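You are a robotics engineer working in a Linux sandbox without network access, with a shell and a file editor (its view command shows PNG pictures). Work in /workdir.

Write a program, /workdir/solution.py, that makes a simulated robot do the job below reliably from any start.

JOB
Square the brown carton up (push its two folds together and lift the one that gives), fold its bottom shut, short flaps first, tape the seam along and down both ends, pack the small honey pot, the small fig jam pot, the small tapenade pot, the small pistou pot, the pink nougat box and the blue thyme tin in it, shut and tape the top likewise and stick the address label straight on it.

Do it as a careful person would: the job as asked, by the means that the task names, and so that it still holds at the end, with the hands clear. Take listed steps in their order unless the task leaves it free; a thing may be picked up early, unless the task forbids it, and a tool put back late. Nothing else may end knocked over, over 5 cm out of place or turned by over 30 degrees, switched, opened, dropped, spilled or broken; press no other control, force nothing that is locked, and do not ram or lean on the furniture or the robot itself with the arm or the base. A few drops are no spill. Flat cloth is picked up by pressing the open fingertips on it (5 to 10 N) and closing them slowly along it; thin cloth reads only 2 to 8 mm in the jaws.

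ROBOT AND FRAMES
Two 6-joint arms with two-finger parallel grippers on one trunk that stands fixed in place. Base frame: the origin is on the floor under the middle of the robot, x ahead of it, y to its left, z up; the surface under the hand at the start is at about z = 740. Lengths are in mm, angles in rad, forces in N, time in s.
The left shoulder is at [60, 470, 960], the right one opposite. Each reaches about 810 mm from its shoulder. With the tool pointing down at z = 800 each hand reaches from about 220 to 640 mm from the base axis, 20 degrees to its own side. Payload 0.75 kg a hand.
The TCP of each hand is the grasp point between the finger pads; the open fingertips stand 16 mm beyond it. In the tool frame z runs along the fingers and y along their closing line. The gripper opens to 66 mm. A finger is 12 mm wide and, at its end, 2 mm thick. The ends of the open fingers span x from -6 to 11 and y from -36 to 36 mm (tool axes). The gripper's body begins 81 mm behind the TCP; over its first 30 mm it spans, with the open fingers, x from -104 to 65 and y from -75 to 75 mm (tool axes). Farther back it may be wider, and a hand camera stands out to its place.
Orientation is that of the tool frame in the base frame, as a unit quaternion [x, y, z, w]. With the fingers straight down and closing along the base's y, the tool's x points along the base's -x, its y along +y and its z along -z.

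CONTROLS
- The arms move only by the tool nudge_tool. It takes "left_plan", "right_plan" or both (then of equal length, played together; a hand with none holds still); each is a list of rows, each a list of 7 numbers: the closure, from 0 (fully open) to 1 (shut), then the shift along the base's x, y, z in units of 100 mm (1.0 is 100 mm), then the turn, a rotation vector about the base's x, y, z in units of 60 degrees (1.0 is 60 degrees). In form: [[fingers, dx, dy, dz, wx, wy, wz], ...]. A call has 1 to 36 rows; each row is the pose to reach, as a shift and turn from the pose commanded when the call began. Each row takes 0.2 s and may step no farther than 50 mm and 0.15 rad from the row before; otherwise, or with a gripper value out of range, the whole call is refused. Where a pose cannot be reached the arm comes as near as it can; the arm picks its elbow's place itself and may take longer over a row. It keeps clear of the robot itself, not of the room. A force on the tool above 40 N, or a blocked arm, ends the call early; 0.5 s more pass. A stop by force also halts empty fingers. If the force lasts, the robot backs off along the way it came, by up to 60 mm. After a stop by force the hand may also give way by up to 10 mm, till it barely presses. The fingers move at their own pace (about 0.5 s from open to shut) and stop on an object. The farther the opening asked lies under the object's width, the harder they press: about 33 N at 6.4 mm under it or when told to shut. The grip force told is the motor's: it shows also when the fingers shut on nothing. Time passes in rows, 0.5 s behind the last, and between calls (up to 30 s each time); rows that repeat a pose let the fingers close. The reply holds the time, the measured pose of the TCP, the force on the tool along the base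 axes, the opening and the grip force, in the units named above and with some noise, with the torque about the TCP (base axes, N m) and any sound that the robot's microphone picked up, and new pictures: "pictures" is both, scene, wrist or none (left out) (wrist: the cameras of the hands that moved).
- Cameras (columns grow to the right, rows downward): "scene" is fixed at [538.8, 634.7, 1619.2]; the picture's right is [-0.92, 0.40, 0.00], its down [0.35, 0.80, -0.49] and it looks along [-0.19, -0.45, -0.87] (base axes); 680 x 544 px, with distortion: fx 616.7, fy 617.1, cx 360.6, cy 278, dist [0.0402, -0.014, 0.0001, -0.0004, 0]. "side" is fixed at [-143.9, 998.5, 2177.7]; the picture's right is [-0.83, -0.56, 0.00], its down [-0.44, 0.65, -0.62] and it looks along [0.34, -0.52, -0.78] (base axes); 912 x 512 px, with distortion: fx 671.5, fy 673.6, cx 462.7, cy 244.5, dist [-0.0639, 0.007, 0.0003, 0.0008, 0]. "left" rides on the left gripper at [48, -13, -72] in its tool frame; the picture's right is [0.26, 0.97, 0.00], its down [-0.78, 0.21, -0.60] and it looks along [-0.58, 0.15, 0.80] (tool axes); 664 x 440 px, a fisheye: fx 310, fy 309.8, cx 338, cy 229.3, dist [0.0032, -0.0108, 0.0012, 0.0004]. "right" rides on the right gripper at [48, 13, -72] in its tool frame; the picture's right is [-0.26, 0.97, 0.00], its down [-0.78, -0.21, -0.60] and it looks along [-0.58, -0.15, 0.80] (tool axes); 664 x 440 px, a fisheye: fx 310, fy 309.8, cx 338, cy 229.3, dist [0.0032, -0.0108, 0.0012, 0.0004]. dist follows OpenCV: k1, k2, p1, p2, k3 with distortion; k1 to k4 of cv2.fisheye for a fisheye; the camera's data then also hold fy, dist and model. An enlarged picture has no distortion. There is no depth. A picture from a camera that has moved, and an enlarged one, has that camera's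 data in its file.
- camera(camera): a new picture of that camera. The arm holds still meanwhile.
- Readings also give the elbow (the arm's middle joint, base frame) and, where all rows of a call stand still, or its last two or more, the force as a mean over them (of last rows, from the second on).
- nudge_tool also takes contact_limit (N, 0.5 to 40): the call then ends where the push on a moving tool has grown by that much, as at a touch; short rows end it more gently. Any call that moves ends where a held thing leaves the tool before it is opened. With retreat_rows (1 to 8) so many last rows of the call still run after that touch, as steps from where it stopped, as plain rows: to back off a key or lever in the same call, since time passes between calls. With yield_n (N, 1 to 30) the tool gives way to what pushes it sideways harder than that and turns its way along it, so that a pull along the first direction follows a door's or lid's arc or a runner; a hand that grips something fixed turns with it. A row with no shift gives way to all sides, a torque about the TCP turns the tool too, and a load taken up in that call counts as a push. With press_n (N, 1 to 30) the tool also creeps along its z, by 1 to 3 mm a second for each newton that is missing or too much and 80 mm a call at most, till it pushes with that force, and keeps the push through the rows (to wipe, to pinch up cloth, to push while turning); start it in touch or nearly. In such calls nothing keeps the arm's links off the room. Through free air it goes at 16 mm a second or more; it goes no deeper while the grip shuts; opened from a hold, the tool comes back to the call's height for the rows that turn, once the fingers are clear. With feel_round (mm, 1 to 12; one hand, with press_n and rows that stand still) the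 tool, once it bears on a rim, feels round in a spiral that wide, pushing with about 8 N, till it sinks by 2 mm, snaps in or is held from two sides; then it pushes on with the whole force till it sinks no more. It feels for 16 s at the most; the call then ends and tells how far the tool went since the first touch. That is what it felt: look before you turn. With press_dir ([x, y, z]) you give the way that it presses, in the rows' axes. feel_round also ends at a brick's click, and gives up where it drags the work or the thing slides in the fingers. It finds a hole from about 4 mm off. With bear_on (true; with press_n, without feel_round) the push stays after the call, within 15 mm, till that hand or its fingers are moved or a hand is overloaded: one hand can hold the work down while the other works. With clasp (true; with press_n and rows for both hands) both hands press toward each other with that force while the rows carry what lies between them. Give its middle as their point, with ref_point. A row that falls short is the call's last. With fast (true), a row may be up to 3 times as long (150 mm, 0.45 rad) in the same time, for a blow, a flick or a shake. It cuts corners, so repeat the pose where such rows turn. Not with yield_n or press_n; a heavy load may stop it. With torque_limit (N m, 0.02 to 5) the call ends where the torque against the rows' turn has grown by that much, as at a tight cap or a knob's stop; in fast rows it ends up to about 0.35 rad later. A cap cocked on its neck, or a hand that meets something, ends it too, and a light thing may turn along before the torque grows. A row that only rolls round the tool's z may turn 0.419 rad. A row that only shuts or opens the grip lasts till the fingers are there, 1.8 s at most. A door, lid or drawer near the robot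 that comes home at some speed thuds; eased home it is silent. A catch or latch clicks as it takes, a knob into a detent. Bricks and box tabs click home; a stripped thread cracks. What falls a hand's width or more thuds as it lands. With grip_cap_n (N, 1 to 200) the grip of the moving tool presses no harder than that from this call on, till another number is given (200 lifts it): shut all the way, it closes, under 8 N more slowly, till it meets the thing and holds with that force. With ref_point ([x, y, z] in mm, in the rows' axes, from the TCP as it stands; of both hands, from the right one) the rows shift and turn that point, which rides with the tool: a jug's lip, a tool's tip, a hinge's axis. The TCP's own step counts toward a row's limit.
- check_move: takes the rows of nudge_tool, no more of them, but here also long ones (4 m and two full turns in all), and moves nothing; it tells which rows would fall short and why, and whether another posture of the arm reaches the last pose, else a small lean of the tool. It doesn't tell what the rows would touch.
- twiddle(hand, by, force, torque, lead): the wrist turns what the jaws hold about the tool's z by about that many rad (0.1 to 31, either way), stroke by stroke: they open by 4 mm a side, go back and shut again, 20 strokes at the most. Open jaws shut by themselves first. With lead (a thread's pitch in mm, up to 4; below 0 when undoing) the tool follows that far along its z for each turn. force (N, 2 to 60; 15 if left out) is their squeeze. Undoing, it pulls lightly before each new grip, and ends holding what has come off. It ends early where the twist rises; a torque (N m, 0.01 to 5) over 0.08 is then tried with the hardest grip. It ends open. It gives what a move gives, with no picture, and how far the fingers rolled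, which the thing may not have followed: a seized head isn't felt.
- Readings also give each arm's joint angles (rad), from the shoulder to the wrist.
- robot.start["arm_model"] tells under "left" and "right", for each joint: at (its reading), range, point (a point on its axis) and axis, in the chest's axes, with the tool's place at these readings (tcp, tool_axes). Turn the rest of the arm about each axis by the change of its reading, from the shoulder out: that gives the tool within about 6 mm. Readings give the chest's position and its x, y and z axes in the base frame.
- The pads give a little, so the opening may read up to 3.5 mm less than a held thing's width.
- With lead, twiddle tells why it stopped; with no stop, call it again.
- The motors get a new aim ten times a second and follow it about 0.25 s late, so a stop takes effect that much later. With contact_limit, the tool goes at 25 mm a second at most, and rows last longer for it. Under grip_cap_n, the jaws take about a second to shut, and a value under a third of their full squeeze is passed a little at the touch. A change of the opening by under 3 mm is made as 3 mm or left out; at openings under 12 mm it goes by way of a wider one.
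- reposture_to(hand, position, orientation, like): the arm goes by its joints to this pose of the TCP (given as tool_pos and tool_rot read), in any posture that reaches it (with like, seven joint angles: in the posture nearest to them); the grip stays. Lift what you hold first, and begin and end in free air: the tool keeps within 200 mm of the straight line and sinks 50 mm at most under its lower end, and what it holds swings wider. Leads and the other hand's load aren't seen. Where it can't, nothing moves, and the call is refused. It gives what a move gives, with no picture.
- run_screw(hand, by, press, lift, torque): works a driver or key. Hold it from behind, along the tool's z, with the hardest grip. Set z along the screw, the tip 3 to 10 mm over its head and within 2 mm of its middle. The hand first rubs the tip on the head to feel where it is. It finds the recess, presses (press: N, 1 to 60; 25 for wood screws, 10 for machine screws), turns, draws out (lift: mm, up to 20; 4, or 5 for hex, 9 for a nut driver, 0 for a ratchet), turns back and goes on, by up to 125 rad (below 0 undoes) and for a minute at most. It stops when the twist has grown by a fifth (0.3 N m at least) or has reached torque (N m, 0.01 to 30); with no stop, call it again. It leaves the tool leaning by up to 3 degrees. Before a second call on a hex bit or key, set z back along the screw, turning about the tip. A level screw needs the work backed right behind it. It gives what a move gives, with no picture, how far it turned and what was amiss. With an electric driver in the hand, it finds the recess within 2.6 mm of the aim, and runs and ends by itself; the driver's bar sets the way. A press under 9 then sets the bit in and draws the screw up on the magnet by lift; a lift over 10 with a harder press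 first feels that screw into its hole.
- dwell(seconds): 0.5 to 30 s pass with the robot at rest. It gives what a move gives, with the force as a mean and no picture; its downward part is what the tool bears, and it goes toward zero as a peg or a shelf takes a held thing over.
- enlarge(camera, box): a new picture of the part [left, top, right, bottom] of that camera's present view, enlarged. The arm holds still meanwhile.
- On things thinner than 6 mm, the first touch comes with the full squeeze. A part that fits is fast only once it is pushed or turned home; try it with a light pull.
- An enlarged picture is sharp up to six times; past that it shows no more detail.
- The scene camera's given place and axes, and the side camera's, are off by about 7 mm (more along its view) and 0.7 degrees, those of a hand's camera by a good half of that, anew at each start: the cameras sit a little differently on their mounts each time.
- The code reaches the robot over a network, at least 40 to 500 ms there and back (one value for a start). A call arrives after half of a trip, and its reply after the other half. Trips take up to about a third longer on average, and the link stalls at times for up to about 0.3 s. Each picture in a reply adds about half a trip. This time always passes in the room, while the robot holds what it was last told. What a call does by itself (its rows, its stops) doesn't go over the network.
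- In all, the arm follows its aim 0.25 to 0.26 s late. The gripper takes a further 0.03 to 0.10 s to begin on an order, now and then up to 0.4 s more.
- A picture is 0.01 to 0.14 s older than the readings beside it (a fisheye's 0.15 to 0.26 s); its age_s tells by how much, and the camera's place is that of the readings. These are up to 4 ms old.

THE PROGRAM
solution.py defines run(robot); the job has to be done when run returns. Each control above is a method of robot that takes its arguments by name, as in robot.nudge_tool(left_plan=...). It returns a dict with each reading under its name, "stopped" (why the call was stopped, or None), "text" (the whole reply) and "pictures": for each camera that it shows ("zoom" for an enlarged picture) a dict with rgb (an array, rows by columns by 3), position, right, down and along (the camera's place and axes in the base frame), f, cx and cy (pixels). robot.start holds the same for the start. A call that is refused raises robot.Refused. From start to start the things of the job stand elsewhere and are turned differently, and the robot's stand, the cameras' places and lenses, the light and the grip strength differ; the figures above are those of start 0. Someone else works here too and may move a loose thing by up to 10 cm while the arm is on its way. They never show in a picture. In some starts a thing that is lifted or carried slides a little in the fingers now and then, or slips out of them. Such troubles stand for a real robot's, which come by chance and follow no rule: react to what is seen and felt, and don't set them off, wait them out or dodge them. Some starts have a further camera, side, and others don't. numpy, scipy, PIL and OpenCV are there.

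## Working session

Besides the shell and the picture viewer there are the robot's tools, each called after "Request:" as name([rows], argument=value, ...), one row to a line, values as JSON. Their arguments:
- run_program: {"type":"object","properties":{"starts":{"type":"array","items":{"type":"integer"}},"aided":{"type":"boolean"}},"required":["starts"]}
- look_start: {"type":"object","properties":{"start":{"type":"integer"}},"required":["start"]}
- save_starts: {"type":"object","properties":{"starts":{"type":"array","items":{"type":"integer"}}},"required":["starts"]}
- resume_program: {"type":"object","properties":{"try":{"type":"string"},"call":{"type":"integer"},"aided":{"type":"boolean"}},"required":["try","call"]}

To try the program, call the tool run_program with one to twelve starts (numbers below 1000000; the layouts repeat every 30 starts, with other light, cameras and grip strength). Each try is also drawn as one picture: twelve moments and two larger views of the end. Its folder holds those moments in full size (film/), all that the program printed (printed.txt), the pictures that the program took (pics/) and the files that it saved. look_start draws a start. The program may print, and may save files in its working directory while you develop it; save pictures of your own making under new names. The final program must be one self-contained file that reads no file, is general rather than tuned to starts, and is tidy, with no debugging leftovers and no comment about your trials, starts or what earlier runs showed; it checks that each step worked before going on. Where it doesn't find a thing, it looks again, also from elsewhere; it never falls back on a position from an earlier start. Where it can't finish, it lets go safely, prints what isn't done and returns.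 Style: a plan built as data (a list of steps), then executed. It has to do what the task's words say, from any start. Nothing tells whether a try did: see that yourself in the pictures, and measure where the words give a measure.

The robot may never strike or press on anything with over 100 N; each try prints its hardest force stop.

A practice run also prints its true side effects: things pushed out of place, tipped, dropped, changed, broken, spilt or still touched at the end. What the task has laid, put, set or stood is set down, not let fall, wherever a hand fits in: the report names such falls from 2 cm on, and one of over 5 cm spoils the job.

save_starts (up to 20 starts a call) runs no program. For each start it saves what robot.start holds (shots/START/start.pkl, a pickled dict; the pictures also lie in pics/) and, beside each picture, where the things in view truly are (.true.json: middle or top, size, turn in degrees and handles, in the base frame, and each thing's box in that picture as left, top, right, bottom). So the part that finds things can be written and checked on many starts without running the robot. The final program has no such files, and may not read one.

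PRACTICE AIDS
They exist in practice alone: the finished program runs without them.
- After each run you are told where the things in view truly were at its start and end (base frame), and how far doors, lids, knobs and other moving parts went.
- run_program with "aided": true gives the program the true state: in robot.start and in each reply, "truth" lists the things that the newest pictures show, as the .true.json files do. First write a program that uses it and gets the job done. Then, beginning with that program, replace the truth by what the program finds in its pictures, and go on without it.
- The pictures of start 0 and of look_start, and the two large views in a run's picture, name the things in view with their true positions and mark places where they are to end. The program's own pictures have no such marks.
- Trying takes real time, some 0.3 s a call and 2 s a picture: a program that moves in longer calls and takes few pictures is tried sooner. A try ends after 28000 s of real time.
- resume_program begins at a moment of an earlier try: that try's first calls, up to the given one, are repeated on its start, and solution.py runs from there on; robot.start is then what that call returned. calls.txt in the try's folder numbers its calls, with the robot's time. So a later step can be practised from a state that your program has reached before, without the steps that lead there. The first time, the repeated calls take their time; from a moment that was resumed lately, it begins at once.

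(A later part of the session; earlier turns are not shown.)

View /workdir/v/a.png

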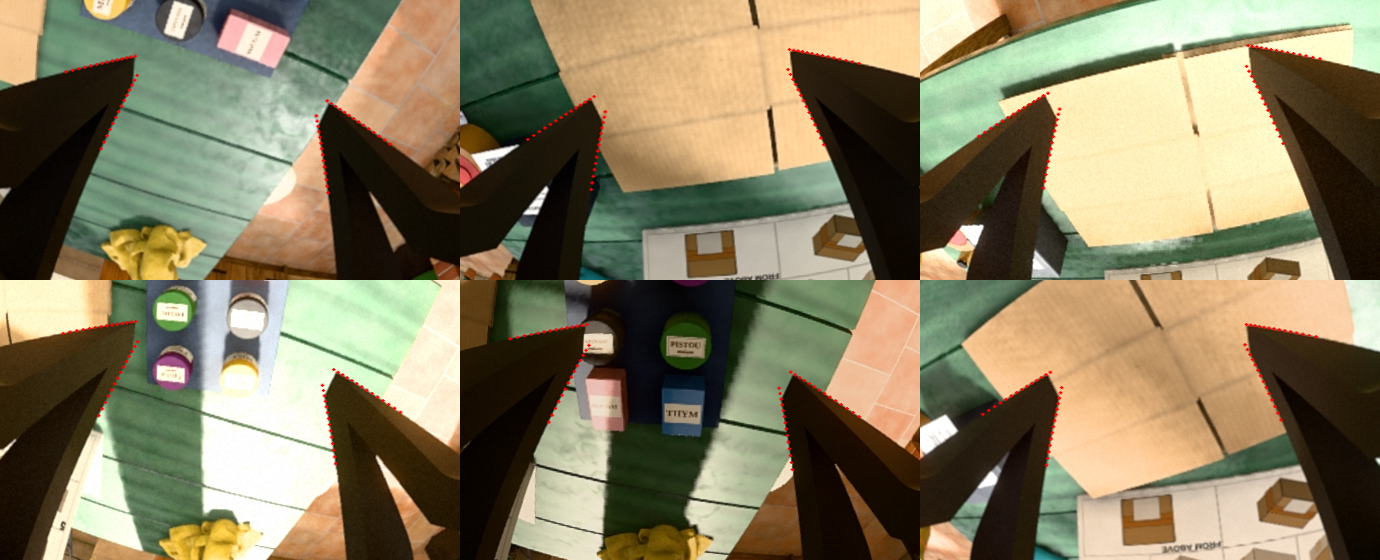

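```bash
cd /workdir && ls && ls lib exp && wc -l lib/*.py
```

```text
cal1.py
cal2.py
dev.py
dry.py
dry2.py
exp
fr1.py
fr2.py
fr3.py
k.py
lay.py
lib
mk.sh
mk2.sh
mont.py
mv.py
off.py
pics
pr.sh
runs
shots
solution.py
src
start0
t1.py
t10.py
t11.py
t12.py
t2.py
t3.py
t4.py
t5.py
t6.py
t7.py
t8.py
t9.py
v
vv.py
exp:
e1.py
e10.py
e11.py
e12.py
e13.py
e14.py
e15.py
e16.py
e17.py
e18.py
e19.py
e2.py
e20.py
e21.py
e22.py
e23.py
e24.py
e25.py
e26.py
e27.py
e28.py
e29.py
e3.py
e30.py
e31.py
e32.py
e33.py
e34.py
e4.py
e5.py
e6.py
e7.py
e8.py
e9.py
h.py
h2.py
h3.py
t.py

lib:
a_geo.py
b_arm.py
c_rig.py
d_things.py
e_sight.py
z_dev.py
   89 lib/a_geo.py
  189 lib/b_arm.py
  116 lib/c_rig.py
   61 lib/d_things.py
  149 lib/e_sight.py
   58 lib/z_dev.py
  662 total
```

```bash
cd /workdir && cat lib/a_geo.py lib/b_arm.py lib/c_rig.py
```

```text
import cv2
import numpy as np
from scipy.optimize import least_squares
from scipy.sparse.csgraph import dijkstra
from scipy.spatial.transform import Rotation

# ---------------------------------------------------------------- geometry (mm, degrees)

X, Y, Z = np.eye(3)
EYE3 = np.eye(3)
HANDS = ('left', 'right')
SIDE = {'left': 1, 'right': -1}
OTHER = {'left': 'right', 'right': 'left'}
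TABLE = 740.0


class Trouble(Exception):
    """A step did not work."""


def vec(*a):
    return np.array(a, float)


def norm(v):
    return np.linalg.norm(v, axis=-1)


def unit(v):
    return np.asarray(v, float) / norm(v)[..., None]


def sin(deg):
    return np.sin(np.radians(deg))


def cos(deg):
    return np.cos(np.radians(deg))


def wrap(deg, period=360):
    return (deg + period / 2) % period - period / 2


def heading(v):
    return np.degrees(np.arctan2(v[1], v[0]))


def expm(w):
    return Rotation.from_rotvec(w).as_matrix()


def logm(R):
    return Rotation.from_matrix(R).as_rotvec()


def rot(axis, deg):
    return expm(unit(axis) * np.radians(deg))


def aim(z, x):
    """Tool axes with the fingers along z and the hand camera's side toward x."""
    z = unit(z)
    x = unit(x - z * np.dot(z, x))
    return np.column_stack([x, np.cross(z, x), z])


def tip_at(p, R, grip=None, tip=(0, 0, 16)):
    """The waypoint that puts a point of the tool (the fingertips' middle) at p."""
    return p - R @ vec(*tip), R, grip


def box(lo, hi, origin=np.zeros(3), R=EYE3):
    """A box as (middle, axes, half sizes), from two corners in the frame (origin, R)."""
    lo, hi = vec(*lo), vec(*hi)
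    return origin + R @ (lo + hi) / 2, R, abs(hi - lo) / 2


def box_distance(points, b):
    d = np.abs((points - b[0]) @ b[1]) - b[2]
    return norm(np.maximum(d, 0)) + np.minimum(d.max(-1), 0)


def box_skin(b, step=26):
    """Points all over a box's faces."""
    axes = [np.linspace(-1, 1, int(np.ceil(2 * h / step)) + 1) for h in b[2]]
    g = np.stack(np.meshgrid(*axes), -1).reshape(-1, 3)
    return b[0] + (g[abs(g).max(1) == 1] * b[2]) @ b[1].T


# ---------------------------------------------------------------- the arm (joints in rad)

LIMITS = np.array([[-3.054, 3.054], [-1.815, 1.2217], [0.035, 3.106], [-3.054, 3.054], [-1.8326, 2.199], [-3.054, 3.054]])
UPPER, FORE, HAND = vec(59.55, 0, 300), 300.0, 199.7
# The soft joints: sag per N m of the arm's own weight and of a load, and the width of their friction band.
SAG = np.radians([0, .179, .177, .63, .43, 1])
GIVE = np.radians([.47, .216, .252, .73, 1.55, 5.5])
NO_PUSH = np.zeros(6)
BAND, BAND_PER_NM = np.radians([.27, .158, .325, .138, .08, .28]), np.radians([0, .083, .027, 0, 0, 0])


def hinge(axis, a):
    c, s, R = np.cos(a), np.sin(a), np.zeros(np.shape(a) + (3, 3))
    i, j = (axis + 1) % 3, (axis + 2) % 3
    R[..., axis, axis], R[..., i, i], R[..., j, j], R[..., j, i], R[..., i, j] = 1, c, c, s, -s
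    return R


def hand_boxes(side, gap):
    """The gripper in its tool frame."""
    parts = {'rail': box((-17, -76, -73), (19, 76, -102)), 'slide': box((-36, -76, -90), (30, 76, -102)),
             'eye': box((40, -13 * side - 12, -72), (64, -13 * side + 12, -94)), 'wrist': box((-32, -40, -102), (38, 40, -225)),
             'bulge': box((-112, -25, -95), (-78, 25, -139)), 'stem': box((-78, -20, -112), (-32, 20, -139))}
    for s in (-1, 1):
        for k, (z0, z1, x0, x1, y1) in enumerate(((16, 6, -4, 10, 4), (6, -10, -9, 14, 10), (-10, -30, -16, 19, 17), (-30, -73, -26, 27, 25))):
            parts[f'finger{s}{k}'] = box((x0, s * (gap / 2 + 1.3 * k), z0), (x1, s * (gap / 2 + y1), z1))
    return parts


class Arm:
    """One arm's kinematics, and how its true pose differs from the pose that it reads."""

    def __init__(self, name):
        self.name, self.side = name, SIDE[name]
        self.shoulder = vec(60, 470 * self.side, 960)
        self.signs = vec(-self.side, 1, 1, -self.side, 1, -self.side)
        self.errors = np.zeros(18)  # joint zeros (deg), base shift, base tilt (deg), camera shift, camera turn (deg)
        self.sense, self.trim = np.zeros(6), np.zeros(6)
        self.grip, self.load, self.cargo, self.push = 0.0, None, np.zeros((0, 3)), NO_PUSH
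        self.q = self.command = self.goal = self.gap = None

    def links(self, q):
        """The axes of the six links, the elbow and the wrist; q may hold many postures."""
        R, frames = EYE3, []
        for k, axis in enumerate((2, 1, 1, 2, 1, 2)):
            R = R @ hinge(axis, q[..., k] * self.signs[k])
            frames.append(R)
        elbow = self.shoulder + frames[1] @ UPPER
        return frames, elbow, elbow + FORE * frames[2][..., 2]

    def read_pose(self, q):
        frames, _, wrist = self.links(q)
        return wrist + HAND * frames[5][..., 2], frames[5]

    def read_joints(self, p, R, near=None):
        """Both wrist postures for a pose as read, or the one nearer to the given joints."""
        w = p - HAND * R[:, 2] - self.shoulder
        upper, bend = norm(UPPER), np.arctan2(UPPER[0], UPPER[2])
        c = (w @ w - upper ** 2 - FORE ** 2) / (2 * upper * FORE)
        if abs(c) > 1:
            raise Trouble(f'the {self.name} hand cannot reach {np.round(p)}')
        turn, e = np.arctan2(w[1], w[0]), np.arccos(c)
        lift = np.arctan2(np.hypot(w[0], w[1]), w[2]) - np.arctan2(FORE * np.sin(e), upper + FORE * np.cos(e)) - bend
        M = (hinge(2, turn) @ hinge(1, lift + e + bend)).T @ R
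        both = [vec(turn, lift, e + bend, np.arctan2(s * M[1, 2], s * M[0, 2]), s * np.arccos(np.clip(M[2, 2], -1, 1)),
                    np.arctan2(s * M[2, 1], -s * M[2, 0])) * self.signs for s in (1, -1)]
        return both if near is None else min(both, key=lambda q: abs(q - near)[3:].sum())

    def pose(self, q=None, errors=None):
        """The true pose of the TCP."""
        e = self.errors if errors is None else errors
        p, R = self.read_pose((self.q if q is None else q) + np.radians(e[:6]))
        tilt = expm(np.radians(e[9:12]))
        return self.shoulder + (p - self.shoulder) @ tilt.T + e[6:9], tilt @ R

    def joints(self, p, R, near=None):
        """The joint readings at which the TCP truly has this pose."""
        e, tilt = self.errors, expm(np.radians(self.errors[9:12]))
        return self.read_joints(self.shoulder + (p - e[6:9] - self.shoulder) @ tilt, tilt.T @ R, near) - np.radians(e[:6])

    def tip(self, point=(0, 0, 16)):
        p, R = self.pose()
        return p + R @ vec(*point)

    def lead(self, q, push=NO_PUSH):
        """The joint aim that brings the soft joints to rest at q while the TCP exerts a force and a torque (N, N m)."""
        F, elbow, wrist = self.links(q)
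        origins = np.array([self.shoulder, self.shoulder, elbow, wrist, wrist, wrist])
        axes = np.array([f[:, k] for f, k in zip(F, (2, 1, 1, 2, 1, 2))]) * self.signs[:, None]

        def torque(kg, point, link=5):
            return np.cross(point - origins, axes)[:, 2] * 9.81e-3 * kg * (np.arange(6) <= link)

        own = (torque(.79, self.shoulder + F[1] @ vec(20, 0, 206), 1) + torque(.32, elbow + 105 * F[2][:, 2], 2)
               + torque(.41, elbow + 250 * F[2][:, 2], 3) + torque(.115, wrist + 46 * F[4][:, 2], 4)
               + torque(.55, wrist + F[5] @ vec(-12, 0, 112)))
        load = torque(self.load[0], wrist + F[5] @ (self.load[1] + HAND * Z)) if self.load else 0
        load = load - np.cross(axes, wrist + HAND * F[5][:, 2] - origins) @ push[:3] / 1000 - axes @ push[3:]
        return q - SAG * own - GIVE * load + (BAND + BAND_PER_NM * abs(own + load)) * self.sense - self.trim

    def boxes(self, q=None):
        """The arm as an obstacle."""
        q = self.q if q is None else q
        p, R = self.pose(q)
        F, elbow, _ = self.links(q)
        parts = [(p + R @ c, R, half) for c, _, half in hand_boxes(self.side, 66 * (1 - self.grip)).values()]
        if len(self.cargo):
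            parts.append(box(self.cargo.min(0), self.cargo.max(0), p, R))
        return parts + [box((-30, -42, -30), (30, 42, 325), elbow, F[2]), box((-30, -50, 0), (85, 50, 330), self.shoulder, F[1])]

    def skin(self, q, gap=None):
        """Points all over the hand, its cargo and the forearm, for each posture of q."""
        gap = 66 * (1 - self.grip) if gap is None else gap
        hand = np.vstack([box_skin(b) for b in hand_boxes(self.side, gap).values()] + [self.cargo])
        p, R = self.pose(q)
        F, elbow, _ = self.links(q)
        fore = box_skin(box((-28, -40, 0), (28, 40, 320)), 45)
        return np.concatenate([p[:, None] + hand @ R.transpose(0, 2, 1), elbow[:, None] + fore @ F[3].transpose(0, 2, 1)], 1)

    def room(self, q, boxes, gap=None):
        """The clearance of each posture of q (rows) from each box (columns)."""
        points = self.skin(q, gap)
        middle = points.mean(1)
        reach = norm(points - middle[:, None]).max(1)
        out = np.array([box_distance(middle, b) - reach for b in boxes]).T
        for k, b in enumerate(boxes):
            near = out[:, k] < 40
            if near.any():
                out[near, k] = box_distance(points[near], b).min(1)
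        return out

    def follow(self, poses, q):
        out = []
        for w in poses:
            q = self.joints(w[0], w[1], q)
            out.append(q)
        return np.array(out)

    def posture_for(self, poses):
        """Joints for the first pose from which the others follow well inside the joints' ranges."""
        def margin(q):
            Q = self.follow(poses, q)
            ends = np.minimum(Q - LIMITS[:, 0], LIMITS[:, 1] - Q)[:, 3:].min()
            jump = abs(np.diff(Q, axis=0, prepend=Q[:1])).max()
            return min(ends, abs(Q[:, 4]).min(), 2.2 - jump, .35) - .02 * abs(q - self.q).max()
        return max(self.joints(*poses[0][:2]), key=margin)

    def route(self, goal, boxes, margin=22):
        """Postures that lead to the goal on straight joint moves, clear of the boxes."""
        ends = np.array([self.q, goal])
        own = np.minimum(margin, self.room(ends, boxes) - 2)

        def free(a, b, first, last):
            t = np.linspace(0, 1, int(abs((b - a) * [3, 3, 3, 1.5, 1.5, 1]).max() / .12) + 3)[:, None]
            Q = a + (b - a) * t
            need = np.full((len(Q), len(boxes)), float(margin))
            p = self.pose(Q)[0]
            for k, used in ((0, first), (1, last)):
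                if used:
                    need = np.minimum(need, own[k] + .12 * norm(p - p[-k])[:, None])
            return (self.room(Q, boxes) >= need).all()

        if free(*ends, True, True):
            return [goal]
        rng = np.random.default_rng(0)
        for count in (120, 400):
            t = np.clip(rng.uniform(-.3, 1.3, (count, 1)), 0, 1)
            spread = rng.uniform(.1, 1, (count, 1)) * [.45, .45, .45, .7, .7, .7]
            nodes = ends[0] + (ends[1] - ends[0]) * t + (rng.normal(size=(count, 6)) - [0, .7, 0, 0, 0, 0]) * spread
            nodes = np.clip(nodes, LIMITS[:, 0] + .1, LIMITS[:, 1] - .1)
            nodes = np.vstack([ends, nodes[self.room(nodes, boxes).min(1) > margin + 3]])
            cost, checked = norm((nodes[:, None] - nodes) * [2, 2, 2, 1, 1, 1]) ** 1.2 + .5, set()
            for _ in range(count):
                length, before = dijkstra(cost, indices=0, return_predecessors=True)
                if np.isinf(length[1]):
                    break
                path = [1]
                while path[0]:
                    path.insert(0, before[path[0]])
                for i, j in zip(path, path[1:]):
                    if (i, j) not in checked and not free(nodes[i], nodes[j], i == 0, j == 1):
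                        cost[i, j] = cost[j, i] = np.inf
                        break
                    checked.add((i, j))
                else:
                    return list(nodes[path[1:]])
        raise Trouble(f'no free way for the {self.name} arm')


# ---------------------------------------------------------------- moving both arms

class Rig:
    """Moves the arms by their true poses. A waypoint is (position, axes[, closure[, push]]); None keeps a part as it is."""

    def __init__(self, robot):
        self.robot, self.last = robot, {}
        self.arms = {h: Arm(h) for h in HANDS}
        self.things = {'table': [box((150, -1000, 600), (1100, 1000, TABLE))],
                       'stand': [box((-200, -620, 700), (165, 620, 833)), box((-290, -60, 833), (-180, 60, 1700))],
                       'card': [box((660, -400, TABLE), (900, 500, 1100))]}
        self.note(robot.start)
        for arm in self.arms.values():
            arm.command, arm.goal = arm.read_pose(arm.q), arm.pose()

    def note(self, reply):
        self.last.update(reply)
        for h, arm in self.arms.items():
            R = Rotation.from_quat(self.last[h + '_tool_rot']).as_matrix()
            arm.q = arm.read_joints(vec(*self.last[h + '_tool_pos']), R, np.delete(self.last[h + '_joint angles'], 2))
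            arm.gap = self.last[h + '_finger_gap']

    def call(self, name, **args):
        reply = getattr(self.robot, name)(**args)
        self.note(reply)
        return reply

    def obstacles(self, hand):
        return [b for boxes in self.things.values() for b in boxes] + self.arms[OTHER[hand]].boxes()

    def travel(self, hand, *poses, wrist=None):
        """Go round everything to the first pose, in a posture that suits the others too."""
        arm = self.arms[hand]
        arm.sense[:], arm.trim[:] = 0, 0
        goal = arm.posture_for(poses) if wrist is None else arm.joints(*poses[0][:2])[wrist]
        way = arm.route(goal, self.obstacles(hand))
        while way:
            p = arm.pose(np.linspace(arm.q, way[0], 15))[0]
            if norm(p - np.linspace(p[0], p[-1], 15)).max() > 130 or p[:, 2].min() < min(p[0, 2], p[-1, 2]) - 30:
                way.insert(0, (arm.q + way[0]) / 2)
                continue
            q = arm.lead(way.pop(0))
            arm.command = p, R = arm.read_pose(q)
            reply = self.call('reposture_to', hand=hand, position=p.tolist(),
                              orientation=Rotation.from_matrix(R).as_quat().tolist(), like=np.insert(q, 2, 0).tolist())
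            if reply['stopped']:
                arm.command, arm.goal = arm.read_pose(arm.q), arm.pose()
                raise Trouble(f'the {hand} arm was stopped: {reply["stopped"]}')
        arm.goal = poses[0][:2]

    def rows(self, ways, step, turn, start='goal'):
        """Cut the hands' waypoints into rows that are played together."""
        now = {h: (*getattr(self.arms[h], start), self.arms[h].grip, self.arms[h].push) for h in ways}
        rows = {h: [] for h in ways}
        for k in range(max(map(len, ways.values()))):
            to, turns, n = {}, {}, 1
            for h, way in ways.items():
                w = (*way[min(k, len(way) - 1)], None, None)
                to[h] = tuple(old if new is None else new for old, new in zip(now[h], w))
                turns[h] = logm(to[h][1] @ now[h][1].T)
                n = max(n, norm(to[h][0] - now[h][0]) / step, np.degrees(norm(turns[h])) / turn, norm(to[h][3] - now[h][3]) / 3)
            for h in ways:
                (p, R, _, push), n = now[h], np.ceil(n)
                rows[h] += [(p + (to[h][0] - p) * t, expm(turns[h] * t) @ R, to[h][2], push + (to[h][3] - push) * t)
                            for t in np.arange(1, n + 1) / n]
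            now = to
        return rows

    def go(self, step=25, turn=6, hold=0, limits=None, **ways):
        """Move through waypoints on straight lines; tells whether the hands got to the end without a stop."""
        rows = self.rows({h: w if isinstance(w, list) else [w] for h, w in ways.items()}, step, turn)
        commands = {}
        for h in ways:
            arm, commands[h] = self.arms[h], []
            rows[h] += rows[h][-1:] * hold
            q = arm.joints(*arm.goal, arm.q)
            for p, R, grip, push in rows[h]:
                q, old = arm.joints(p, R, q), q
                arm.sense = np.clip(arm.sense + (q - old) / np.radians(.04), -1, 1)
                commands[h].append((*arm.read_pose(arm.lead(q, push)), grip))
        self.watch(rows)
        commands, self.heard = self.rows(commands, 48, 8.3, 'command'), ''
        for first in range(0, len(commands[h]), 36):
            plans = {}
            for h in ways:
                arm, part = self.arms[h], commands[h][first:first + 36]
                plans[h + '_plan'] = [[float(grip), *((p - arm.command[0]) / 100).tolist(),
                                       *(logm(R @ arm.command[1].T) / np.radians(60)).tolist()] for p, R, grip, _ in part]
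                arm.command, arm.grip, arm.goal, arm.push = part[-1][:2], part[-1][2], rows[h][-1][:2], rows[h][-1][3]
            reply = self.call('nudge_tool', **plans, **(limits or {}))
            self.heard += ' '.join(line for line in reply['text'].splitlines() if line.startswith('heard'))
            if reply['stopped']:
                for h in ways:
                    arm = self.arms[h]
                    arm.command, arm.goal, arm.push = arm.read_pose(arm.q), arm.pose(), NO_PUSH
                return False
        return True

    def watch(self, rows):
        pass

    def shift(self, hand, by, grip=None, **options):
        return self.go(**{hand: (self.arms[hand].goal[0] + by, None, grip)}, **options)

    def lag(self, hand):
        """Where the TCP is, from where it was sent: a hand that meets something stays behind."""
        return self.arms[hand].pose()[0] - self.arms[hand].goal[0]

    def settle(self, *hands):
        """Take out what the hands are off their goals in free air."""
        for h in hands:
            arm = self.arms[h]
            arm.trim += .8 * (arm.q - arm.joints(*arm.goal, arm.q))
        self.go(**{h: (None, None) for h in hands})
```

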